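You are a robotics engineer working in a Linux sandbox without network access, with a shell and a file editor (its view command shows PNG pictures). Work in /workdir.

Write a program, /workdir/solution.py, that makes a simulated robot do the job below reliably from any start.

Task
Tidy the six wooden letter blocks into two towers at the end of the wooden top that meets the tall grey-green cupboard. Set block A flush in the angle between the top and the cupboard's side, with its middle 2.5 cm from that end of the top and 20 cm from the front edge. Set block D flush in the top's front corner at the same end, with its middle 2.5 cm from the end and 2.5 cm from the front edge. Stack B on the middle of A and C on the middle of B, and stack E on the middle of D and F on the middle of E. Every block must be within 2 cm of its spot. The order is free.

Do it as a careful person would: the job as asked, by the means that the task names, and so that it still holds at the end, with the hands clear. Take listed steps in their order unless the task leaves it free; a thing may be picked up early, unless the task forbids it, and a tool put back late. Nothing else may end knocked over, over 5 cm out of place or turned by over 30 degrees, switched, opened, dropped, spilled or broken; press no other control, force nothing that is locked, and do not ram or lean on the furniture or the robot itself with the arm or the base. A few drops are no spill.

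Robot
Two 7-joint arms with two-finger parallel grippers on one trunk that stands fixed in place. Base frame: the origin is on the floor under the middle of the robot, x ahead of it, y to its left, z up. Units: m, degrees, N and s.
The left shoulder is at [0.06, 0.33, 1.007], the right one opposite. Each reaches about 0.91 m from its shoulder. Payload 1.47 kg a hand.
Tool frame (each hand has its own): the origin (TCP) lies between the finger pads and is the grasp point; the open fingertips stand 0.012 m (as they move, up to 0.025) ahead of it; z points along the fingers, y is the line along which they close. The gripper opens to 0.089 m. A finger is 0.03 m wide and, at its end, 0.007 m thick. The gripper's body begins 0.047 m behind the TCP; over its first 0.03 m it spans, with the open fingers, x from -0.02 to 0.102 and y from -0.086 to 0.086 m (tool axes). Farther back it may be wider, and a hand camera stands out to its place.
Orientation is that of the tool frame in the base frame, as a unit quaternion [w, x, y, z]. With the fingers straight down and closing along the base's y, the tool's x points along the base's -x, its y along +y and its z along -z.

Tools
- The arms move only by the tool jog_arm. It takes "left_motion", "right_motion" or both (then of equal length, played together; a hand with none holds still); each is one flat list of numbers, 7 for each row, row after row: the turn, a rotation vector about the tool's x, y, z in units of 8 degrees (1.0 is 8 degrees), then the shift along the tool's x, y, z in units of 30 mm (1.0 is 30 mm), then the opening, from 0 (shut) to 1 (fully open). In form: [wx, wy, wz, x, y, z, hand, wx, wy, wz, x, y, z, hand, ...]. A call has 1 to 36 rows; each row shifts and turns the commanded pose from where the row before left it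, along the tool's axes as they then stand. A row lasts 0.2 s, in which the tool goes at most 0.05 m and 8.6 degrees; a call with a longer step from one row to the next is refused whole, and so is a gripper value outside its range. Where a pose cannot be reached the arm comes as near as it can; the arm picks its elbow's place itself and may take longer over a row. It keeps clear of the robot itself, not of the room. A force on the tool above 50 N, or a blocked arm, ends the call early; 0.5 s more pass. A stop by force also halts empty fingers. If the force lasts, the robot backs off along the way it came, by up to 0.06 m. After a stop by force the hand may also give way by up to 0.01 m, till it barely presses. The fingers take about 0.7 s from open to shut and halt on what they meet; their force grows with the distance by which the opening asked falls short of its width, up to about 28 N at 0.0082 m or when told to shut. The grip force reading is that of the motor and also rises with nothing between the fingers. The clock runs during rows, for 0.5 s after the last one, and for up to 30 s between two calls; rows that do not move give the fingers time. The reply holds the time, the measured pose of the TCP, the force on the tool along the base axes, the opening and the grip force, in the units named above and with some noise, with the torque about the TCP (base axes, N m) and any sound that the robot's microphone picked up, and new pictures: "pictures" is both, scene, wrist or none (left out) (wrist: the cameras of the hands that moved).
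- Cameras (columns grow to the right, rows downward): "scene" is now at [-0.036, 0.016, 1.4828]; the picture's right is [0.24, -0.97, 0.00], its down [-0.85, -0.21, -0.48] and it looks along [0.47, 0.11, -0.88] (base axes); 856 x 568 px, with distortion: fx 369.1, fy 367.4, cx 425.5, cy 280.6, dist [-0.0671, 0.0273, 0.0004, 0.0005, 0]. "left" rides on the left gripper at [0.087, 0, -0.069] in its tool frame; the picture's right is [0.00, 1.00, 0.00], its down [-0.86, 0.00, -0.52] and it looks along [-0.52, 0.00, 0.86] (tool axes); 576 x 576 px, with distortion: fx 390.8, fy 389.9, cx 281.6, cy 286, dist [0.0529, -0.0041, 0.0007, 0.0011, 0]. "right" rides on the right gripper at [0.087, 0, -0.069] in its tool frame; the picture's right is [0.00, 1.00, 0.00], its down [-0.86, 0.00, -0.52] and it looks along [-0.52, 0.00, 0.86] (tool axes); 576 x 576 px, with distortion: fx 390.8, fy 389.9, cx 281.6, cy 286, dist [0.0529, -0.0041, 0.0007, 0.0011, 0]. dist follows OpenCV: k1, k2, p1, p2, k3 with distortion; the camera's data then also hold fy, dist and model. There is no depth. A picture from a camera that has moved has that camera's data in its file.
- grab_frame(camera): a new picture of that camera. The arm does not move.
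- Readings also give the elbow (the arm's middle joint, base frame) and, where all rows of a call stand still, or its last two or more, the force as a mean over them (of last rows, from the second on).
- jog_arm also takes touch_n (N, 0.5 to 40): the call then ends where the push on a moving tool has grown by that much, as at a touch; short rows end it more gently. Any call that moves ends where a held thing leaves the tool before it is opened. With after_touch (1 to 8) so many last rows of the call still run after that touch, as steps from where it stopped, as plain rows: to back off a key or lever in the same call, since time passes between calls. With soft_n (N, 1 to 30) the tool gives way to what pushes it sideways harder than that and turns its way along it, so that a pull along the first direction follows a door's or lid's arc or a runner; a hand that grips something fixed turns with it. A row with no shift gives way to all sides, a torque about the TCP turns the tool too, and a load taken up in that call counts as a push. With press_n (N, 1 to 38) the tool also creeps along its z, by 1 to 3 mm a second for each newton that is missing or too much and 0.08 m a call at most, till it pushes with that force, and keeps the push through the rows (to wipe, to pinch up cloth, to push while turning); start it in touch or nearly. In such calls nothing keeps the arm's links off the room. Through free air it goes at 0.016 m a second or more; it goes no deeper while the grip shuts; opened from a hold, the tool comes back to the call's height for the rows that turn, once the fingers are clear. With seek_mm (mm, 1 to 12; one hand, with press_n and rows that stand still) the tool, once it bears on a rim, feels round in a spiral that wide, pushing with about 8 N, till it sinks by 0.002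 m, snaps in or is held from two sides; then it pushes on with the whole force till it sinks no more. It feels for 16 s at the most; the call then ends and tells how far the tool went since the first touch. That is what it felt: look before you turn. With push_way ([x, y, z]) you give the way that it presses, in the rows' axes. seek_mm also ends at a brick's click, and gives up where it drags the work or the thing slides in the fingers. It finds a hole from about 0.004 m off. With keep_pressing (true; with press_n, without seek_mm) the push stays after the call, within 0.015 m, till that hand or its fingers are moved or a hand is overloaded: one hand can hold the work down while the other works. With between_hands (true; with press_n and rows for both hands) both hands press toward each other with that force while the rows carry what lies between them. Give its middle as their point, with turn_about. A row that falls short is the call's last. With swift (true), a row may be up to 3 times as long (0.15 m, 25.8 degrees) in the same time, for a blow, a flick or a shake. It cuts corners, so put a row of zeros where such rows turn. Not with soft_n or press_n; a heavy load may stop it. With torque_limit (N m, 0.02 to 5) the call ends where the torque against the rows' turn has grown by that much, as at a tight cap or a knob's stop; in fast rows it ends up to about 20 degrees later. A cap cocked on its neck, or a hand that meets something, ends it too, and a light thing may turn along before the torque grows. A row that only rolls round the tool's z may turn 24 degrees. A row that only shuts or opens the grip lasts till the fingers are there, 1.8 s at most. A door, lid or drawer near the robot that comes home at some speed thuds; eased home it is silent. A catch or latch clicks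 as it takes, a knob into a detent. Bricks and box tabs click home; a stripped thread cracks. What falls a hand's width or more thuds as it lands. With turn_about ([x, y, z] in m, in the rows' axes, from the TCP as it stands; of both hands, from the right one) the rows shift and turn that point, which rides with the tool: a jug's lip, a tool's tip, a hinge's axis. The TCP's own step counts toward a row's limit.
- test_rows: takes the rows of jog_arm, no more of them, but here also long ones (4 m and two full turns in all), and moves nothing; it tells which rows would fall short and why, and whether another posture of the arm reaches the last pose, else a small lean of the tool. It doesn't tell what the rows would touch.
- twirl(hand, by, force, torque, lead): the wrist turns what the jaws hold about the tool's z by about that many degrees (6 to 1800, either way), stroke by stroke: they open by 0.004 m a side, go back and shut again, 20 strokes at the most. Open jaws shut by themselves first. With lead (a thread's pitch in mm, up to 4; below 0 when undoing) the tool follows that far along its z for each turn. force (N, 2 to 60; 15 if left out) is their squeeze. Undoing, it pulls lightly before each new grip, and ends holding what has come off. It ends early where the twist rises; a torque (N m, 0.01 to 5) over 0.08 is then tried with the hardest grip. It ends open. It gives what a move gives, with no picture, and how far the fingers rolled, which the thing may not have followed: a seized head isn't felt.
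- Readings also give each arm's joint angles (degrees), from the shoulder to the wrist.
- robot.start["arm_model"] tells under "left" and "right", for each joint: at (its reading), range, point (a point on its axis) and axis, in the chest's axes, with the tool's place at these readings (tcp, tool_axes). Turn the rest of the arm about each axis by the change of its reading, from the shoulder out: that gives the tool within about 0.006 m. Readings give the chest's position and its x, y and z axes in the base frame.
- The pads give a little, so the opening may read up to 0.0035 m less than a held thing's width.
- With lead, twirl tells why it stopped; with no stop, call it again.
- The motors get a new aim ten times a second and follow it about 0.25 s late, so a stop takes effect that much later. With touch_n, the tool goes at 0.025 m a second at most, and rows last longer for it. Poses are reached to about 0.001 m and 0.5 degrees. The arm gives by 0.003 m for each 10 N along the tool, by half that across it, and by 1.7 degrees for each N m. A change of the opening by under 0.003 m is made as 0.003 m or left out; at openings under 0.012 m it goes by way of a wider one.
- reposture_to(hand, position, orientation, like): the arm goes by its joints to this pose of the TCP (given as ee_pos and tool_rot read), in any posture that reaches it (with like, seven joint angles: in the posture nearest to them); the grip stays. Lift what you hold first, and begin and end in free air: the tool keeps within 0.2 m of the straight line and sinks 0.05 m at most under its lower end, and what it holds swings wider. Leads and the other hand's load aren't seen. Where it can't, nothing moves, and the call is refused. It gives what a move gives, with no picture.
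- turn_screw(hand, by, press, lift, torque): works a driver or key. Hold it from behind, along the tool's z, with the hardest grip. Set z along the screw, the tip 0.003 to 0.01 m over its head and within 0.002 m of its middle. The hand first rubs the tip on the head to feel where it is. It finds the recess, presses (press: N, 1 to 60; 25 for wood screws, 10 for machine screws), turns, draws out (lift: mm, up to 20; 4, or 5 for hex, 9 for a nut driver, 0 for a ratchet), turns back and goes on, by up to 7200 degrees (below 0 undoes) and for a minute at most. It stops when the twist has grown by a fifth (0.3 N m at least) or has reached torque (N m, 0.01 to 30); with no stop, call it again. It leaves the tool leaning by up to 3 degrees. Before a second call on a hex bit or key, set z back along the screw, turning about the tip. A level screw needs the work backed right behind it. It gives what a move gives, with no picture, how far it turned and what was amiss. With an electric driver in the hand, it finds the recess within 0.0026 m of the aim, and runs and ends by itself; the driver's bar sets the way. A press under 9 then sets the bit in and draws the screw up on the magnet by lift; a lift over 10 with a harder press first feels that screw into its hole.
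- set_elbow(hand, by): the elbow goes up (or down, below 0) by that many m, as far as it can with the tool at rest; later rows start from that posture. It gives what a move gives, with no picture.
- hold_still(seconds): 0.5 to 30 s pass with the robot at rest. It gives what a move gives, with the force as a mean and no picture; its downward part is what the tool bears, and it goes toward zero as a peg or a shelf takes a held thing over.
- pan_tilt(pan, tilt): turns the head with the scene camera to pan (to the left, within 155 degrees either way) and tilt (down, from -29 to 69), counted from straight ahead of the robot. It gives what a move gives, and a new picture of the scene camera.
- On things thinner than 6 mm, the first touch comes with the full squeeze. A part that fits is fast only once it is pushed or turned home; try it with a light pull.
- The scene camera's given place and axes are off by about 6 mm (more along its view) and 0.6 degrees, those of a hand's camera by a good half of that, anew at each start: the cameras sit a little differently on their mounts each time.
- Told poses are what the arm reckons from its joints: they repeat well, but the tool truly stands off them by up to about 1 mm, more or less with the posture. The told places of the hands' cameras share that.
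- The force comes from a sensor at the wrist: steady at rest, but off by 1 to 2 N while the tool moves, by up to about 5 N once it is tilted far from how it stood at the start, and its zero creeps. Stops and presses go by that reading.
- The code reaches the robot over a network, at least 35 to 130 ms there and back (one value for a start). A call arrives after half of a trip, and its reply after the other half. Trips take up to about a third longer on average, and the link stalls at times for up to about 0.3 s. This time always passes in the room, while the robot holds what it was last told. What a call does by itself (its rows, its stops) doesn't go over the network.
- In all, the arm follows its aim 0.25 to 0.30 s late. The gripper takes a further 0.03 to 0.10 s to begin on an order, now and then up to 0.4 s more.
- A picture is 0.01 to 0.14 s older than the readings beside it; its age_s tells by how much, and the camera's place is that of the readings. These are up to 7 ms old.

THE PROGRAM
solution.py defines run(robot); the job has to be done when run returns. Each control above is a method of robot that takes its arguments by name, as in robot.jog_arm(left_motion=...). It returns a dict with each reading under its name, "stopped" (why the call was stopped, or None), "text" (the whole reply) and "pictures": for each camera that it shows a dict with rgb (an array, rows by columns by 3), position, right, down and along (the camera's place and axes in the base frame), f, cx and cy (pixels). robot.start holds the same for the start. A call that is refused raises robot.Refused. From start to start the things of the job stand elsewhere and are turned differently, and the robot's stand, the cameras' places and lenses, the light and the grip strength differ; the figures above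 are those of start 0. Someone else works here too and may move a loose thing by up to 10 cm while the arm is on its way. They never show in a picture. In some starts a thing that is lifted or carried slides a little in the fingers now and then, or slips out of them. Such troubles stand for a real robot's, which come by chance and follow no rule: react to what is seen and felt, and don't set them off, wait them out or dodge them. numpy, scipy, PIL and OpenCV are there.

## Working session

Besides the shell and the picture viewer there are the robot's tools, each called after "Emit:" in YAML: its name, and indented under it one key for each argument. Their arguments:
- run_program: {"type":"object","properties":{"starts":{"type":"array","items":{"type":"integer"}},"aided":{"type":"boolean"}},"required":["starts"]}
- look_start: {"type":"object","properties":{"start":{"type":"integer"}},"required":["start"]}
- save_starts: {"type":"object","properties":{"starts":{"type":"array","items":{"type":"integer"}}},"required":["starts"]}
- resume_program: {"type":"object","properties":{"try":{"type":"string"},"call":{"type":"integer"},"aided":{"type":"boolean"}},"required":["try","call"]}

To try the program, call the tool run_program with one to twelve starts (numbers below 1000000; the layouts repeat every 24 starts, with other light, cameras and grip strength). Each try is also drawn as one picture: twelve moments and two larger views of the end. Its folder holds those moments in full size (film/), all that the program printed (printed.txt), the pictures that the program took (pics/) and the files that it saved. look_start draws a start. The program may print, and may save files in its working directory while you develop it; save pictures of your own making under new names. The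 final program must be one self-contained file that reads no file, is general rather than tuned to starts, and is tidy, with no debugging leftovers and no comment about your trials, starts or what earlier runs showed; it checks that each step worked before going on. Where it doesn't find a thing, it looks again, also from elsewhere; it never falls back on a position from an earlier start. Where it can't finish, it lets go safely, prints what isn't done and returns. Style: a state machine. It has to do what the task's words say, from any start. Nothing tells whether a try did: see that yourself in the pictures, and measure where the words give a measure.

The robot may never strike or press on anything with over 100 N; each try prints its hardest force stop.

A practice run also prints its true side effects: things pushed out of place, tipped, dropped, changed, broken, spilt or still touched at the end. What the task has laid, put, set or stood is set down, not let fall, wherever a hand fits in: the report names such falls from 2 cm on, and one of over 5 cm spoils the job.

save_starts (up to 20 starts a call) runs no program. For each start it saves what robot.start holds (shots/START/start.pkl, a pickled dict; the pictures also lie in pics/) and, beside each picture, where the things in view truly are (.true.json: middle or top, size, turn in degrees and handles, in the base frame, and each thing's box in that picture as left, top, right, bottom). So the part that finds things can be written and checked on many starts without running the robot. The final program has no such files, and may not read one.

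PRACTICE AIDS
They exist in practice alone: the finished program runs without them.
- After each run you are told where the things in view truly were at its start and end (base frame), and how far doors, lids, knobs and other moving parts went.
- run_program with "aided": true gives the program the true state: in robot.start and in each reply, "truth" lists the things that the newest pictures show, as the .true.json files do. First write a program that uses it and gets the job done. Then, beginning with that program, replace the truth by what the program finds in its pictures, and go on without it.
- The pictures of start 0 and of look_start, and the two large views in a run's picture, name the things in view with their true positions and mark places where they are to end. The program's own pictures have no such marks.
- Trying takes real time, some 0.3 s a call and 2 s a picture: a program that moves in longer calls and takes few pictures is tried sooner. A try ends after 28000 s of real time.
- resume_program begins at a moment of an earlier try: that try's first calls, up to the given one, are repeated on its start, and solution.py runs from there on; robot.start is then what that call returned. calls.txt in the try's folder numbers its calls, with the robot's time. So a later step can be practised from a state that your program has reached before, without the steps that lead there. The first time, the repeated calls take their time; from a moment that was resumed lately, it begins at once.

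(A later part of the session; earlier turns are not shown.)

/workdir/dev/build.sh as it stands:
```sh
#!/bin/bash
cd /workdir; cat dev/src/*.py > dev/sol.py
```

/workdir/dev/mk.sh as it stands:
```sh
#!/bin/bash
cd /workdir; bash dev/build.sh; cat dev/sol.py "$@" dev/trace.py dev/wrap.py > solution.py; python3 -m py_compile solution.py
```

```bash
cd /workdir; cat dev/src/60_hands.py dev/src/70_job.py
```

```text
# ---------------------------------------------------------------------------- the robot

class Body:
    """The robot's controls, with the arms' state kept up to date."""

    def __init__(self, robot):
        self.robot = robot
        self.arms = {hand: Arm(hand, robot.start) for hand in HANDS}
        self.openings = {hand: arm.width for hand, arm in self.arms.items()}
        self.mounts = {camera: np.zeros(6) for camera in (*HANDS, "scene")}

    def view(self, camera, reply=None):
        reply = reply or self.robot.grab_frame(camera=camera)
        return View(camera, reply["pictures"][camera], self.mounts[camera])

    def view_from_head(self, pan, tilt):
        self.robot.pan_tilt(pan=pan, tilt=tilt)
        return self.view("scene")

    def read(self, reply):
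        for arm in self.arms.values():
            arm.read(reply)

    def raise_elbow(self, arm):
        self.read(self.robot.set_elbow(hand=arm.hand, by=0.15))

    def drive(self, arm, poses, opening=None, **guard):
        """Move through the poses and come to rest. Returns whether the hand got to the last."""
        if opening is not None:
            self.openings[arm.hand] = opening
        hand = min(self.openings[arm.hand] / FULL_OPENING, 1.0)
        goal = poses[-1] if poses else arm.pose
        rows, position, axes = [], arm.pose.position, arm.axes
        for pose in [*poses, goal, goal]:
            spin = turn_of(axes.T @ pose.axes) / ROW_TURN
            parts = int(np.ceil(length(spin) / 1.05)) or 1
            for _ in range(parts):
                shift = axes.T @ (pose.position - position) / ROW_SHIFT
                rows.append([*spin / parts, *shift / parts, hand])
                axes = axes @ turn(spin / parts * ROW_TURN)
            position = pose.position
        for batch in np.array_split(rows, int(np.ceil(len(rows) / MAX_ROWS))):
            reply = self.robot.jog_arm(**{f"{arm.hand}_motion": batch.ravel().tolist()}, **guard)
            self.read(reply)
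            if reply["stopped"]:
                return False
        return (length(arm.pose.position - goal.position) < 0.004
                and length(turn_of(arm.axes.T @ goal.axes)) < 2 * DEG)


# ---------------------------------------------------------------------------- the job

TOLERANCE = 0.008     # a block farther than this from its target is set again
NEIGHBOURLY = 0.12    # blocks this near each other may be in the hand's way
MOVES_PER_BLOCK = 16  # moves begun for one block before it is left
MOST_STEPS = 600      # states passed before the job is given up
LOOK_HEIGHT = 0.17    # least height of a hand over the top while it looks around
PLAY_AREA = (0.17, 0.30, 0.0), 0.33  # middle and reach, on the top, of where blocks are sought
# Points over the top that each hand looks straight down on, for the edges and the other things.
OVERHEAD_VIEWS = {"right": [(0.27, 0.24, SIDE), (0.08, 0.12, 0.0)],
                  "left": [(0.27, 0.38, 2 * SIDE), (0.16, 0.48, 2 * SIDE), (0.08, 0.58, SIDE)]}
SEARCH_PLACES = [(0.12, 0.15, SIDE), (0.15, 0.36, SIDE), (0.28, 0.25, SIDE), (0.15, 0.55, SIDE)]


class State(Enum):
    FIND_TOP = auto()  # the top's height and corner, roughly
    SURVEY = auto()    # cameras, edges, blocks and other things, closely
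    CHOOSE = auto()    # the next block, and how to move it
    APPROACH = auto()  # go above the block and look again
    GRASP = auto()
    CARRY = auto()
    SET_DOWN = auto()
    CHECK = auto()     # see where the block has come to stand
    PUT_AWAY = auto()  # the block in the hand can't go to its target: find it another place
    DROPPED = auto()   # the block has slipped out of the hand
    SEARCH = auto()    # look around for blocks whose place isn't known
    INSPECT = auto()   # see which way up a block lies that may have tumbled
    REVIEW = auto()    # look at the finished towers
    FINISH = auto()    # let go, clear the hands and report
    END = auto()


class Job:
    """The state machine. Each state is the method of that name, which returns the next state."""

    def __init__(self, robot):
        self.robot, self.body = robot, Body(robot)
        self.arms = list(self.body.arms.values())
        self.busy = None        # the arm that is away from its parking place
        self.room = None
        self.overview = None    # the head's picture of the top
        self.blocks = {}        # where the blocks are believed to be
        self.last_seen = {}     # where blocks were before they were lost
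        self.mirages = []       # outlines that proved not to be blocks
        self.settled = set()    # blocks that the hand has set down
        self.tumbled = set()    # blocks that may lie another way up than is known
        self.lying = {}         # for blocks that lie wrongly, the bearing of the side to turn up
        self.left = {}          # blocks that are given up, with the reason
        self.tries = Counter()  # moves begun, by block
        self.move = None
        self.failed = []        # moves that didn't work out
        self.setbacks = 0       # times that the block in the hand couldn't be set down
        self.trouble = None     # why the job as a whole ends early

    def run(self):
        state = State.FIND_TOP
        for step in itertools.count():
            if step == MOST_STEPS:
                state = self.give_up("it takes too many steps")
            try:
                state = getattr(self, state.name.lower())()
            except self.robot.Refused as refusal:
                state = self.give_up(f"a move was refused ({refusal})")
            if state is State.END:
                return

    def give_up(self, trouble):
        self.trouble = trouble
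        return State.FINISH

    # What is known.

    def target(self, letter):
        if letter in SUPPORTS:
            return Block(self.blocks[SUPPORTS[letter]].centre + UP * SIDE, self.room.yaw)
        return Block(self.room.spot(letter), self.room.yaw)

    def ready_for(self, letter):
        return letter not in SUPPORTS or self.in_place(SUPPORTS[letter])

    def in_place(self, letter):
        return (letter in self.blocks and letter in self.settled and self.ready_for(letter)
                and length(self.blocks[letter].centre - self.target(letter).centre) < TOLERANCE)

    def covered(self, block):
        return any(other.above(block) for other in self.blocks.values())

    def forget(self, letter):
        if letter in self.blocks:
            self.last_seen[letter] = self.blocks.pop(letter)

    def planner(self, letter, without=()):
        blocks = {name: block for name, block in self.blocks.items() if name not in without}
        return Planner(self.arms, self.busy, self.room, blocks, letter, self.failed)

    @property
    def legs(self):
        """A planner for the legs of the move that is under way."""
        return Planner(self.arms, self.busy, self.room, self.blocks, self.move.letter, self.failed, slack=0.002)

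    def letters_in(self, view, levels):
        """The blocks whose letters a picture shows: at these levels, or where they are expected."""
        middle, reach = self.room.to_base(PLAY_AREA[0]), PLAY_AREA[1]
        seen = {sighting.letter: sighting.block for level in levels for sighting in
                find_panels(view, self.room.height + SIDE * (level + 1), middle, reach)}
        for letter, block in self.blocks.items():
            sighting = read_panel(view, block.top, block.centre[:2])
            if sighting and sighting.clear and sighting.letter == letter:
                seen[letter] = sighting.block
        return seen

    def observe(self, view, focus=None, levels=(0,)):
        """Take in a picture. The block in `focus` is measured anew, others only if they have
        moved. Returns the blocks seen, and those that have moved."""
        seen = self.letters_in(view, levels)
        if focus in self.blocks and focus not in seen:
            block = recognise(view, self.blocks[focus], focus)
            if block and not any(map(block.overlaps, seen.values())):
                seen[focus] = block
        moved = {letter for letter, block in seen.items()
                 if letter not in self.blocks or block.differs(self.blocks[letter])}
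        self.blocks.update({letter: seen[letter] for letter in seen if letter in moved or letter == focus})
        for letter, block in list(self.blocks.items()):
            if letter not in seen and any(block.above(other) or block.overlaps(other)
                                          for other in seen.values()):
                self.forget(letter)
        return set(seen), moved

    def find_bare_block(self, views):
        """A block with no letter on top, on the wooden top or on another block; or None."""
        def possible(centres):
            local = self.room.to_top(centres)
            free = self.room.clutter_distance(local.reshape(-1, 3)).reshape(local.shape[:2]) > 0.01
            for block in [*self.blocks.values(), *self.mirages]:
                free &= length(centres - block.centre) > 0.035
            return free & (local[..., :2].min(axis=-1) > 0)

        areas = [(self.room.to_base(PLAY_AREA[0]) + UP * SIDE / 2, PLAY_AREA[1])]
        areas += [(block.centre + UP * SIDE, SIDE / 2) for block in self.blocks.values()]
        return next(filter(None, (find_bare_top(views, *area, possible) for area in areas)), None)

    # Getting about with an empty hand.

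    def parking_pose(self, arm, height):
        place = np.array([*arm.shoulder[:2] + [0.22, np.copysign(0.12, arm.shoulder[1])], height + 0.22])
        roll = np.clip(arm.roll(arm.pose.position, arm.pose.heading), -145 * DEG, 145 * DEG)
        return Pose(place, bearing(place - arm.shoulder) + roll)

    def pilot(self, arm):
        return Pilot(arm, self.room, self.blocks.values(), self.body.openings[arm.hand])

    def park(self):
        """Take the busy arm out of the other's way and raise its elbow. Returns whether it got there."""
        arm = self.busy
        if arm:
            route = self.pilot(arm).travel(arm.here, self.parking_pose(arm, self.room.height))
            if not (route and self.body.drive(arm, route.poses)):
                return False
            self.body.raise_elbow(arm)
        self.busy = None
        return True

    def engage(self, arm):
        """Make this arm the busy one, if the other can be parked."""
        if arm is self.busy or self.park():
            self.busy = arm
        return arm is self.busy

    def look_at(self, arm, point, roll, lean=-28 * DEG):
        """A picture of a point, or of as near it as this arm gets with that roll; or None."""
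        if not self.engage(arm):
            return None
        pilot = Pilot(arm, self.room, self.blocks.values(), FULL_OPENING)
        heading = bearing(point - arm.shoulder) + roll
        for back in np.arange(0, 0.3, 0.03):
            pose = arm.looking_at(point + back * arm.homeward(point), heading, lean * np.cos(roll), 0.27)
            pose = pose.at_height(max(pose.position[2], self.room.height + LOOK_HEIGHT))
            route = pilot.travel(arm.here, pose)
            if route:
                self.body.drive(arm, route.poses, FULL_OPENING)
                return self.body.view(arm.hand)
        return None

    def look_around(self, arm, point, **how):
        """Pictures of a point from four sides."""
        side = np.copysign(1, arm.roll(arm.pose.position, arm.pose.heading))
        views = (self.look_at(arm, point, side * roll * DEG, **how) for roll in (135, 45, -45, -135))
        return filter(None, views)

    def arms_for(self, point):
        """Both arms, the handier for this point first."""
        return sorted(self.arms, key=lambda arm: length(point - arm.shoulder) - 0.1 * (arm is self.busy))

    def rise(self, arm, z):
        """Go up to a height: drawn back where the reach needs that, else as far as the arm gets."""
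        pilot, straight_up = self.pilot(arm), arm.pose.at_height(max(z, arm.pose.position[2]))
        goal = pilot.above(arm.pose, z - arm.pose.position[2])
        route = goal and pilot.straight(arm.here, goal)
        poses = route.poses if route else list(filter(arm.reaches, between(arm.pose, straight_up)))
        self.body.drive(arm, poses)

    def lower(self, arm, z):
        """Go down slowly until something is touched, to this height at most."""
        self.body.drive(arm, between(arm.pose, arm.pose.at_height(z), step=0.0015), touch_n=2.5)

    def look_again(self, letter):
        """The block's place counts as known only if the busy hand's camera now shows it."""
        seen, _ = self.observe(self.body.view(self.busy.hand), focus=letter)
        if letter not in seen:
            self.forget(letter)
        return State.CHOOSE

    # The states.

    def find_top(self):
        body, pairs, height = self.body, [], None
        views = {arm.hand: body.view(arm.hand, self.robot.start) for arm in self.arms}
        for shift in ([-0.07, 0, 0], [0, 0.05, 0.03], [0.07, 0, 0.03]):
            for arm in self.arms:
                body.drive(arm, between(arm.pose, arm.pose.shifted(np.array(shift))))
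                pairs.append((views[arm.hand], body.view(arm.hand)))
                views[arm.hand] = pairs[-1][1]
            height = find_height(pairs)
            if height:
                break
        else:
            return self.give_up("the wooden top was not found")
        for arm in self.arms:
            body.drive(arm, between(arm.pose, facing_like(self.parking_pose(arm, height), arm.pose)))
            body.raise_elbow(arm)
        for pan, tilt in ((0, 48), (-15, 42), (15, 55)):
            self.overview = body.view_from_head(pan, tilt)
            self.room = find_corner(self.overview, height)
            front = self.room and find_cupboard_front(self.overview, self.room)
            if front is not None:
                self.room.cupboard_front = front
                break
        return State.SURVEY if self.room else self.give_up("the top's corner was not found")

    def survey(self):
        room, views, records = self.room, [], []
        middle, reach = room.to_base(PLAY_AREA[0]), PLAY_AREA[1]
        for offset in ([0, 0, 0], [-0.04, -0.08, 0], [0.04, 0.06, 0]):
            for arm in self.arms[::-1]:
                new = list(self.look_around(arm, room.to_base(np.add([0.15, 0.33, SIDE], offset))))
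                roll = np.copysign(45 * DEG, arm.roll(arm.pose.position, arm.pose.heading))
                new += filter(None, (self.look_at(arm, room.to_base(np.add(place, offset)), roll)
                                     for place in OVERHEAD_VIEWS[arm.hand]))
                records += [(view, sighting) for view in new
                            for sighting in find_panels(view, room.height + SIDE, middle, reach)]
                views += new
            if any(sum(view.camera == hand for view, _ in records) < 8 for hand in HANDS):
                continue
            height, misfit = calibrate(records, {hand: self.body.mounts[hand] for hand in HANDS}, room.height)
            edges = fit_edges(views, Room([*room.corner[:2], height], room.yaw))
            if edges and misfit < 1.5:
                break
        else:
            return self.give_up("the top and the blocks could not be measured")
        edges.cupboard_front = room.cupboard_front + edges.to_top(room.corner)[0]
        self.room = edges
        for view, sighting in records:
            again = read_panel(view, height + SIDE, view.lift(sighting.pixel[None], height + SIDE)[0, :2])
            if again and again.clear:
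                self.blocks[again.letter] = again.block
        self.room.gaps = map_clutter([self.overview, *views], self.room, self.blocks.values())
        return State.CHOOSE

    def choose(self):
        wanted = [letter for letter in LETTERS if letter not in self.left]
        if any(letter not in self.blocks for letter in wanted):
            return State.SEARCH
        if self.tumbled & self.blocks.keys():
            return State.INSPECT
        letter = next((name for name in wanted if self.ready_for(name) and not self.in_place(name)), None)
        if letter is None:
            return State.REVIEW
        self.tries[letter] += 1
        if self.tries[letter] > MOVES_PER_BLOCK:
            self.left[letter] = "it could not be brought to its spot"
            return State.CHOOSE
        self.move = self.plan_for(letter)
        if self.move:
            return State.APPROACH
        if self.busy or self.failed:
            self.park()
            self.failed.clear()
        else:
            self.left[letter] = "there is no safe way to move it"
        return State.CHOOSE

    def plan_for(self, letter):
        """The next move for a block: its own, or one that makes room for it."""
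        source, target, planner = self.blocks[letter], self.target(letter), self.planner(letter)
        loose = {name: block for name, block in self.blocks.items()
                 if name != letter and not self.in_place(name)}
        in_the_way = [name for name, block in loose.items()
                      if block.above(source) or block.apart(target) < 1.5 * SIDE]
        if not in_the_way:
            righting = letter in self.lying and self.tries[letter] < MOVES_PER_BLOCK // 2
            move = (righting and planner.plan_righting(source.facing(self.lying[letter]))
                    or planner.plan_toward(source, target))
            if move:
                return move
            near = [name for name, block in loose.items()
                    if min(block.apart(source), block.apart(target)) < NEIGHBOURLY]
            if near and self.planner(letter, without=near).plan_toward(source, target):
                in_the_way = near
        for name in sorted(in_the_way, key=lambda name: loose[name].apart(source)):
            planner = self.planner(name)
            places = [place for place in planner.free_places(loose[name], loose[name])
                      if min(place.apart(source), place.apart(target)) > NEIGHBOURLY + 0.005]
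            move = not self.covered(loose[name]) and planner.plan_aside(loose[name], places)
            if move:
                return move
        return None

    def approach(self):
        move, arm = self.move, self.move.arm
        route = self.engage(arm) and self.legs.to_block(arm, arm.here, move.grip, move.source)
        if not (route and self.body.drive(arm, route.poses, move.grip.opening)):
            self.failed.append(move)
            return State.CHOOSE
        seen, moved = self.observe(self.body.view(arm.hand), focus=move.letter)
        if move.letter not in seen:
            self.failed.append(move)
            self.forget(move.letter)
            return State.SEARCH
        if moved:
            return State.CHOOSE
        move.source = self.blocks[move.letter].facing(move.source.yaw)
        return State.GRASP

    def grasp(self):
        move, arm = self.move, self.move.arm
        route = self.legs.onto_block(arm, arm.here, move.grip, move.source)
        if route and self.body.drive(arm, route.poses, touch_n=4):
            self.body.drive(arm, [], 0.0)
            if arm.holds_block and arm.width < move.grip.width + 0.003:
                self.settled.discard(move.letter)
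                self.setbacks = 0
                return State.CARRY
            self.body.drive(arm, [], move.grip.opening)
        self.failed.append(move)
        self.rise(arm, move.source.centre[2] + LOOK_RISE)
        return self.look_again(move.letter)

    def carry(self):
        move, arm = self.move, self.move.arm
        route = self.legs.to_target(arm, arm.here, move.release, move.target)
        arrived = route and self.body.drive(arm, route.poses)
        if not arm.holds_block:
            return State.DROPPED
        return State.SET_DOWN if arrived else State.PUT_AWAY

    def set_down(self):
        move, arm = self.move, self.move.arm
        support = SUPPORTS.get(move.letter) if move.target.top > self.room.height + 1.5 * SIDE else None
        if support:
            self.observe(self.body.view(arm.hand), focus=support)
            if not self.in_place(support):
                return State.PUT_AWAY
            move.target = replace(move.target, centre=self.target(move.letter).centre)
        route = self.legs.onto_target(arm, arm.here, move.release, move.target)
        if not route:
            return State.PUT_AWAY
        rest = route.end.position[2] - NEARLY_DOWN
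        if self.body.drive(arm, route.poses, touch_n=4) and arm.holds_block:
            self.lower(arm, rest - 0.008)
        if not arm.holds_block:
            return State.DROPPED
        if not -0.006 < arm.pose.position[2] - rest < 0.03:
            self.forget(support)
            return State.PUT_AWAY
        self.body.drive(arm, [], move.grip.opening)
        self.blocks[move.letter] = move.target
        self.settled.add(move.letter)
        if self.lying.pop(move.letter, None) is not None and not self.in_place(move.letter):
            self.tumbled.add(move.letter)
        return State.CHECK

    def check(self):
        move, arm = self.move, self.move.arm
        route = self.legs.off_block(arm, arm.here, move.release, move.target)
        if not (route and self.body.drive(arm, route.poses)):
            self.rise(arm, move.target.centre[2] + LOOK_RISE)
        return self.look_again(move.letter)

    def put_away(self):
        move, arm = self.move, self.move.arm
        self.failed.append(replace(move))
        self.setbacks += 1
        place = self.setbacks <= 3 and self.planner(move.letter).place_for_held(move)
        if place:
            move.target = place
            return State.CARRY
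        self.lower(arm, self.room.height)
        return State.DROPPED

    def dropped(self):
        move, arm = self.move, self.move.arm
        self.forget(move.letter)
        self.last_seen[move.letter] = Block(arm.pose.position, 0.0)
        self.tumbled.add(move.letter)
        self.body.drive(arm, [], move.grip.opening)
        self.rise(arm, self.room.height + LOOK_HEIGHT)
        return self.look_again(move.letter)

    def search(self):
        def missing():
            return [letter for letter in LETTERS if letter not in self.blocks and letter not in self.left]

        places = [self.room.to_base([*self.room.to_top(self.last_seen[letter].centre)[:2], SIDE])
                  for letter in missing() if letter in self.last_seen]
        for place in [*places, *self.room.to_base(SEARCH_PLACES)]:
            for arm in self.arms_for(place):
                views = []
                for view in self.look_around(arm, place):
                    self.observe(view, levels=(0, 1, 2))
                    views.append(view)
                    if not missing():
                        return State.CHOOSE
                bare = self.find_bare_block(views)
                if bare:
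                    self.tumbled.add(missing()[0])
                    self.blocks[missing()[0]] = bare
                    return State.INSPECT
        self.left.update({letter: "it was not found" for letter in missing()})
        return State.CHOOSE

    def inspect(self):
        letter = min(self.tumbled & self.blocks.keys())
        self.tumbled.discard(letter)
        self.lying.pop(letter, None)
        middle = self.blocks[letter].centre
        views = list(self.look_around(self.arms_for(middle)[0], middle, lean=0.0))
        on_top = [letter in self.letters_in(view, levels=(0,)) for view in views]
        for view in views:
            self.observe(view)
        if not any(on_top):
            self.forget(letter)
            bare = find_bare_top(views, middle, 0.015)
            if not bare or any(map(bare.overlaps, self.blocks.values())):
                self.mirages.append(self.last_seen[letter])
                return State.CHOOSE
            self.blocks[letter] = bare
        side = side_to_turn_up(views, self.blocks[letter], letter, any(on_top))
        if side is not None:
            self.lying[letter] = side
        return State.CHOOSE

    def review(self):
        for tower in TOWERS:
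            letter = next((letter for letter in tower[::-1] if self.in_place(letter)), None)
            if letter is None:
                continue
            point = self.blocks[letter].centre + UP * SIDE / 2
            arms = sorted(self.arms, key=lambda arm: arm is not self.busy)
            views = itertools.chain.from_iterable(self.look_around(arm, point) for arm in arms)
            if not any(letter in self.observe(view, focus=letter)[0] for view in views):
                self.forget(letter)
            if not self.in_place(letter):
                return State.CHOOSE
        return State.FINISH

    def finish(self):
        with suppress(self.robot.Refused):
            if self.busy and self.busy.holds_block:
                self.lower(self.busy, self.room.height)
                self.body.drive(self.busy, [], self.move.grip.opening)
                self.rise(self.busy, self.room.height + LOOK_HEIGHT)
            self.park()
        undone = [letter for letter in LETTERS if not self.in_place(letter)]
        for letter in undone:
            reason = self.left.get(letter) or self.trouble or "the block under it is not in place"
            print(f"Not done: block {letter}, because {reason}.")
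        if not undone:
            print("Both towers stand.")
        return State.END


def run(robot):
    Job(robot).run()
```

```bash
cd /workdir; cat dev/trace.py dev/wrap.py dev/ev.py dev/lg.py dev/x_tumble.py
```

```text
# ---- practice-only trace
def _trace():
    def wrapstate(name):
        f = getattr(Job, name)
        def g(self):
            LOG.tag = lambda: dict(state=name, move=self.move and (self.move.letter, self.move.arm.hand, self.move.grip.lean, self.move.grip.offset.copy(), self.move.source.centre.copy(), self.move.source.yaw, self.move.target.centre.copy(), self.move.target.yaw),
                                   blocks={k: (b.centre.copy(), b.yaw) for k, b in self.blocks.items()}, mounts={k: v.copy() for k, v in self.body.mounts.items()},
                                   room=self.room and (self.room.corner.copy(), self.room.yaw, self.room.cupboard_front))
            nxt = f(self)
            m = self.move
            if name == 'choose' and nxt is State.APPROACH:
                print('%d %s:%s l%d%s h%d>%d %s' % (LOG.n, m.letter, m.arm.hand[0], round(m.grip.lean / DEG), 'TIP' if m.grip is not m.release else 'k%d' % round(m.grip.askew / DEG) if m.grip.askew else '', round(wrap(m.source.yaw) / DEG), round(wrap(m.target.yaw) / DEG), '' if self.room.to_top(m.target.centre)[1] < .06 else m.target.centre.round(3)))
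            elif name == 'inspect':
                print(LOG.n, 'inspect', {k: round(wrap(v) / DEG) for k, v in self.lying.items()}, len(self.mirages))
            elif name == 'survey' and self.room:
                pickle.dump(self.room.gaps, open('gaps.pkl', 'wb'))
                print('room', self.room.corner, round(self.room.yaw / DEG, 2), round(self.room.cupboard_front, 3), ''.join(sorted(self.blocks)))
            elif (name, nxt.name) not in (('find_top', 'SURVEY'), ('approach', 'GRASP'), ('grasp', 'CARRY'), ('carry', 'SET_DOWN'), ('set_down', 'CHECK'), ('check', 'CHOOSE'), ('choose', 'REVIEW'), ('review', 'FINISH'), ('finish', 'END')):
                print('%d %s>%s' % (LOG.n, name, nxt.name))
            if name == 'put_away':
                LOG.aways = LOG.__dict__.get('aways', 0) + 1
                if LOG.aways > 3: return State.END
            return nxt
        setattr(Job, name, g)
    for s in State:
        if hasattr(Job, s.name.lower()): wrapstate(s.name.lower())
_trace()

# ---- practice-only logging wrapper
import pickle, re, time
np.set_printoptions(precision=4, suppress=True, linewidth=200)
class Logged:
    def __init__(s, robot):
        s.r = robot; s.start = robot.start; s.Refused = robot.Refused; s.log = [('start', {}, robot.start, None)]; s.tag = None; s.n = 0
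    def __getattr__(s, name):
        def call(**kw):
            r = getattr(s.r, name)(**kw); s.n += 1
            s.log.append((name, kw, r, s.tag() if s.tag else None))
            extra = [l for l in r['text'].split('\n') if l and not re.match(r'(clock|left_|right_|chest|head pan|(left|right) joints allow|taken|truth|picture)', l)]
            extra = [e for e in extra if not (e.startswith('stopped') and 'as much as was asked' in e)]
            if extra and name not in ('grab_frame', 'set_elbow'): print('   [%d %s t=%s]' % (s.n, name, r.get('clock')), ' | '.join(e[:110] for e in extra if not (e.startswith('stopped') and 'as much as was asked' in e)))
            return r
        return call
_run = run
def run(robot):
    global LOG
    LOG = Logged(robot)
    try: _run(LOG)
    finally:
        for i, (_, _, r, _) in enumerate(LOG.log):
            for c, p in (r.get('pictures') or {}).items():
                if isinstance(p['rgb'], np.ndarray): cv2.imwrite('f%03d_%s.png' % (i, c), p['rgb'], [cv2.IMWRITE_PNG_COMPRESSION, 1]); p['rgb'] = 'f%03d_%s.png' % (i, c)
        pickle.dump(LOG.log, open('log.pkl', 'wb')); print('cpu', round(time.process_time()))
"""events in aided logs: blocks that moved while not in the hand"""
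import sys,os; sys.path.insert(0,'/workdir/dev')
from lg import *
def events(run):
    log=load(run,False); prev=None; out=[]
    for i,(n,k,r,t) in enumerate(log):
        T=truth(r)
        if not T or not t: continue
        if n in('jog_arm','set_elbow'): last=r
        if prev is None: prev={}
        if len(T)==6: named=dict(zip('ABCDEF',T))
        else: continue
        for L,x in named.items():
            c=np.array(x['centre'])
            if L in prev and length(c-prev[L])>.0035:
                held=t['move'] and t['move'][0]==L and t['state'] in('carry','set_down','put_away')
                if not held: out.append('%s@%d(%s %s) %s>%s t%s'%(L,i,t['state'],t['move'] and t['move'][0],prev[L][:2],c,x.get('tilt')))
            prev[L]=c
    return out
if __name__=='__main__':
    for run in sorted(os.listdir('/workdir/runs')):
        if any(run.startswith(a) for a in sys.argv[1:]) and os.path.exists(f'/workdir/runs/{run}/log.pkl'):
            try: print(run,*events(run),sep='\n   ')
            except Exception as e: print(run,'ERR',e)
import sys,pickle; sys.path.insert(0,'/workdir/dev')
from sol import *; from mont import mont
np.set_printoptions(precision=4, suppress=True, linewidth=200)
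def load(run,rgb=True):
    log=pickle.load(open(f'/workdir/runs/{run}/log.pkl','rb'))
    for x in log:
        for p in (x[2].get('pictures') or {}).values():
            if rgb and isinstance(p['rgb'],str): p['rgb']=cv2.imread(f'/workdir/runs/{run}/'+p['rgb'])
    return log
def pics(log,states=None):
    last=log[0][2]
    for i,(n,k,r,t) in enumerate(log):
        if 'left_ee_pos' in r: last=r
        if n=='grab_frame' and (states is None or t['state'] in states):
            c=k['camera']; yield i,t,View(c,r['pictures'][c],t['mounts'][c]),r,last
def truth(r): return [x for x in r.get('truth',[]) if x['name']=='letter block']
def bgr(v): return v.rgb[...,::-1].astype(np.uint8).copy()
def survey_of(run):
    log=load(run); M={h:np.zeros(6) for h in (*HANDS,'scene')}
    V=[View(v.camera,v.picture,M[v.camera]) for i,t,v,r,_ in pics(log,('survey',))]
    over=[v for i,t,v,r,_ in pics(log,('find_top',)) if v.camera=='scene'][-1]
    c,y,f=next(t['room'] for i,t,*_ in pics(log,('survey',))); room=Room(c,y); room.cupboard_front=f
    rec=[(v,s) for v in V for s in find_panels(v,c[2]+.04,room.to_base([.17,.3,0]),.33)]
    h,e=calibrate(rec,{k:M[k] for k in HANDS},c[2]); room.corner[2]=h
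    B={}
    for v,s in rec:
        a=read_panel(v,h+.04,v.lift(s.pixel[None],h+.04)[0,:2])
        if a and a.clear: B[a.letter]=a.block
    return over,V,room,B
def held_truth(log):
    """for pictures with a block in hand: true offset in the tool (mm) minus nominal, and tilt"""
    for i,t,v,r,last in pics(log,('grasp','set_down')):
        m=t['move']; h=m[1]
        if not .035<last[h+'_grip_width']<.044: continue
        w,*q=last[h+'_tool_rot']; R=Rotation.from_quat([*q,w]).as_matrix(); p=np.array(last[h+'_ee_pos'])
        T=truth(r)
        if not T: continue
        x=min(T,key=lambda x:length(np.array(x['centre'])-p))
        if length(np.array(x['centre'])-p)>.04: continue
        yield i,t,v,R,p,x,((np.array(x['centre'])-p)@R-m[3])*1000
def job_at(run,call):
    """arms, room, blocks, tag as they stood at that call"""
    log=load(run,False); t=log[call][3]; st=log[0][2]
    arms=[Arm(h,st) for h in HANDS]; last=[x[2] for x in log[:call+1] if 'left_ee_pos' in x[2]][-1]
    for a in arms: a.read(last)
    room=Room(*t['room'][:2]); room.cupboard_front=t['room'][2]; room.gaps=pickle.load(open(f'/workdir/runs/{run}/gaps.pkl','rb'))
    return arms,room,{k:Block(*v) for k,v in t['blocks'].items()},t

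# ---- practice-only experiment: tumble blocks on purpose, then forget about it
_survey = Job.survey
def _s(self):
    nxt = _survey(self)
    k = int(abs(self.room.corner[0]) * 20 + abs(self.room.corner[1]) * 20)
    for j, L in enumerate('AC'):
        self.lying[L] = self.blocks[L].yaw + (k + j) % 3 * np.pi / 2
    return nxt
Job.survey = _s
```

```bash
cd /workdir; bash dev/mk.sh; ls -la solution.py; df -h /workdir | tail -1
```

```text
-rw-r--r-- 1 agent agent 83270 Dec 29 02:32 solution.py
/dev/vda        252G  1.8G   80G   3% /
```

Emit:
run_program:
  starts: [17,3,5]
  aided: true

```text
start 17: the program ran to its end; ended at 389 s after 127 calls; force stops 0; side effects: none; picture: runs/014_start17/film.png
truly, at the start (base frame, m): letter block middle [0.7, 0.23, 0.87], turned 90.0 degrees; letter block middle [0.713, 0.073, 0.87], turned 40.0 degrees; letter block middle [0.592, 0.063, 0.87], turned 22.0 degrees; letter block middle [0.58, 0.23, 0.87], turned 90.0 degrees; letter block middle [0.71, 0.14, 0.87], turned 90.0 degrees; letter block middle [0.59, 0.14, 0.87], turned 90.0 degrees; used nappy middle [0.61, 0.35, 0.877]
truly, at the end (base frame, m): letter block middle [0.705, -0.198, 0.87], turned 4.0 degrees; letter block middle [0.704, -0.197, 0.91], turned -82.0 degrees; letter block middle [0.704, -0.198, 0.95], turned -78.0 degrees; letter block middle [0.53, -0.197, 0.87], turned 90.0 degrees; letter block middle [0.531, -0.198, 0.91], turned 90.0 degrees; letter block middle [0.533, -0.199, 0.95], turned 90.0 degrees; linen cupboard door middle [0.638, -0.484, 1.07], turned to 0.0 degrees (shut 0.0, open 100.0); fresh nappy middle [0.6, 0.53, 0.861]; used nappy middle [0.61, 0.35, 0.877]; bath thermometer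 power button middle [0.59, 0.695, 0.875], slid to -0.0 (shut 0.0, open 0.002)
truly, parts that move: bath thermometer power button slides from 0 (shut) to 2 (open) mm: -0 at the start, -0 to -0 on the way, -0 at the end; linen cupboard door turns from 0 (shut) to 100 (open) degrees: 0 at the start, 0 to 0 on the way, 0 at the end; wipes warmer power button slides from 0 (shut) to 2 (open) mm: -0 at the start, -0 to -0 on the way, -0 at the end; wipes warmer lid turns from 0 (shut) to 105 (open) degrees: -0 at the start, -0 to -0 on the way, -0 at the end; baby scale tare button slides from 0 (shut) to 2 (open) mm: -0 at the start, -0 to -0 on the way, -0 at the end; top care drawer slides from 0 (shut) to 376 (open) mm: 0 at the start, 0 to 0 on the way, 0 at the end; cleaning cupboard door turns from 0 (shut) to 100 (open) degrees: 0 at the start, 0 to 0 on the way, 0 at the end
room [ 0.5046 -0.2223  0.8496] -0.24 0.123 ABCDEF
38 A:l l-26 h0>0 [ 0.695 -0.093  0.87 ]
48 A:r l26 h179>94 
61 B:r l33 h-140>98 
74 C:r l40 h-158>102 
85 D:r l26 h-180>180 
95 E:l l13 h-180>180 
109 F:l l13 h90>90 
Both towers stand.
cpu 118

start 3: the program ran to its end; ended at 333 s after 127 calls; force stops 0; side effects: none; picture: runs/014_start3/film.png
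truly, at the start (base frame, m): letter block middle [0.75, 0.179, 0.87], turned 90.0 degrees; letter block middle [0.75, -0.001, 0.87], turned 90.0 degrees; letter block middle [0.638, 0.012, 0.87], turned 104.0 degrees; letter block middle [0.63, 0.179, 0.87], turned 90.0 degrees; letter block middle [0.76, 0.089, 0.87], turned 90.0 degrees; letter block middle [0.632, 0.075, 0.87], turned -165.0 degrees; used nappy middle [0.66, 0.3, 0.877]
truly, at the end (base frame, m): letter block middle [0.756, -0.247, 0.87], turned 16.0 degrees; letter block middle [0.756, -0.247, 0.91], turned 16.0 degrees; letter block middle [0.756, -0.249, 0.95], turned -70.0 degrees; letter block middle [0.582, -0.249, 0.87], turned 90.0 degrees; letter block middle [0.584, -0.249, 0.91], turned 90.0 degrees; letter block middle [0.584, -0.25, 0.95], turned 179.0 degrees; linen cupboard door middle [0.688, -0.534, 1.07], turned to 0.0 degrees (shut 0.0, open 100.0); fresh nappy middle [0.65, 0.48, 0.861]
truly, parts that move: linen cupboard door turns from 0 (shut) to 100 (open) degrees: 0 at the start, 0 to 0 on the way, 0 at the end; wipes warmer power button slides from 0 (shut) to 2 (open) mm: -0 at the start, -0 to -0 on the way, -0 at the end; wipes warmer lid turns from 0 (shut) to 105 (open) degrees: -0 at the start, -0 to -0 on the way, -0 at the end; baby scale tare button slides from 0 (shut) to 2 (open) mm: -0 at the start, -0 to -0 on the way, -0 at the end; bath thermometer power button slides from 0 (shut) to 2 (open) mm: -0 at the start, -0 to -0 on the way, -0 at the end; cleaning cupboard door turns from 0 (shut) to 100 (open) degrees: 0 at the start, 0 to 0 on the way, 0 at the end
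room [ 0.5561 -0.2733  0.8495] -0.01 0.088 ABCDEF
38 A:l l-38 h0>-22 [ 0.746 -0.143  0.869]
40 approach>SEARCH
42 search>CHOOSE
42 A:r l33 h-175>106 
55 B:r l-38 h0>0 [ 0.746 -0.113  0.869]
65 B:r l40 h-180>106 
76 C:r l40 h-76>110 
89 D:r l26 h-180>180 
99 E:r l-38 h0>0 
110 F:r l26 h-165>180 
Both towers stand.
cpu 60

start 5: the program ran to its end; ended at 260 s after 110 calls; force stops 0; side effects: none; picture: runs/014_start5/film.png
truly, at the start (base frame, m): letter block middle [0.612, 0.288, 0.87], turned -88.0 degrees; letter block middle [0.598, 0.124, 0.87], turned 105.0 degrees; letter block middle [0.477, 0.124, 0.87], turned 167.0 degrees; letter block middle [0.48, 0.29, 0.87], turned 90.0 degrees; letter block middle [0.61, 0.2, 0.87], turned 90.0 degrees; letter block middle [0.497, 0.218, 0.87], turned 172.0 degrees; used nappy middle [0.51, 0.4, 0.877]; wipes warmer lid middle [0.789, 0.11, 0.959], turned to -0.0 degrees (shut 0.0, open 105.0); linen cupboard door middle [0.538, -0.434, 1.07], turned to 0.0 degrees (shut 0.0, open 100.0); wipes warmer power button middle [0.711, 0.18, 0.87], slid to -0.0 (shut 0.0, open 0.002); wipes warmer middle [0.788, 0.11, 0.901], turned -90.0 degrees
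truly, at the end (base frame, m): letter block middle [0.607, -0.151, 0.87], turned 90.0 degrees; letter block middle [0.607, -0.149, 0.91], turned 90.0 degrees; letter block middle [0.607, -0.15, 0.95], turned -90.0 degrees; letter block middle [0.43, -0.149, 0.87], turned 0.0 degrees; letter block middle [0.43, -0.149, 0.91], turned 90.0 degrees; letter block middle [0.429, -0.15, 0.95], turned 90.0 degrees; linen cupboard door middle [0.538, -0.434, 1.07], turned to 0.0 degrees (shut 0.0, open 100.0); used nappy middle [0.51, 0.4, 0.877]; fresh nappy middle [0.5, 0.58, 0.861]; baby scale tare button middle [0.594, 0.53, 0.877], slid to -0.0 (shut 0.0, open 0.002)
truly, parts that move: wipes warmer lid turns from 0 (shut) to 105 (open) degrees: -0 at the start, -0 to -0 on the way, -0 at the end; linen cupboard door turns from 0 (shut) to 100 (open) degrees: 0 at the start, 0 to 0 on the way, 0 at the end; wipes warmer power button slides from 0 (shut) to 2 (open) mm: -0 at the start, -0 to -0 on the way, -0 at the end; bath thermometer power button slides from 0 (shut) to 2 (open) mm: -0 at the start, -0 to -0 on the way, -0 at the end; baby scale tare button slides from 0 (shut) to 2 (open) mm: -0 at the start, -0 to -0 on the way, -0 at the end; cleaning cupboard door turns from 0 (shut) to 100 (open) degrees: 0 at the start, 0 to 0 on the way, 0 at the end
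room [ 0.4058 -0.1745  0.8486] -0.13 0.05 ABCDEF
38 A:l l26 h-88>90 
49 B:l l26 h105>90 
60 C:l l26 h-13>90 
71 D:l l33 h-90>180 
82 E:l l13 h-180>180 
93 F:l l26 h-98>180 
Both towers stand.
cpu 40
```

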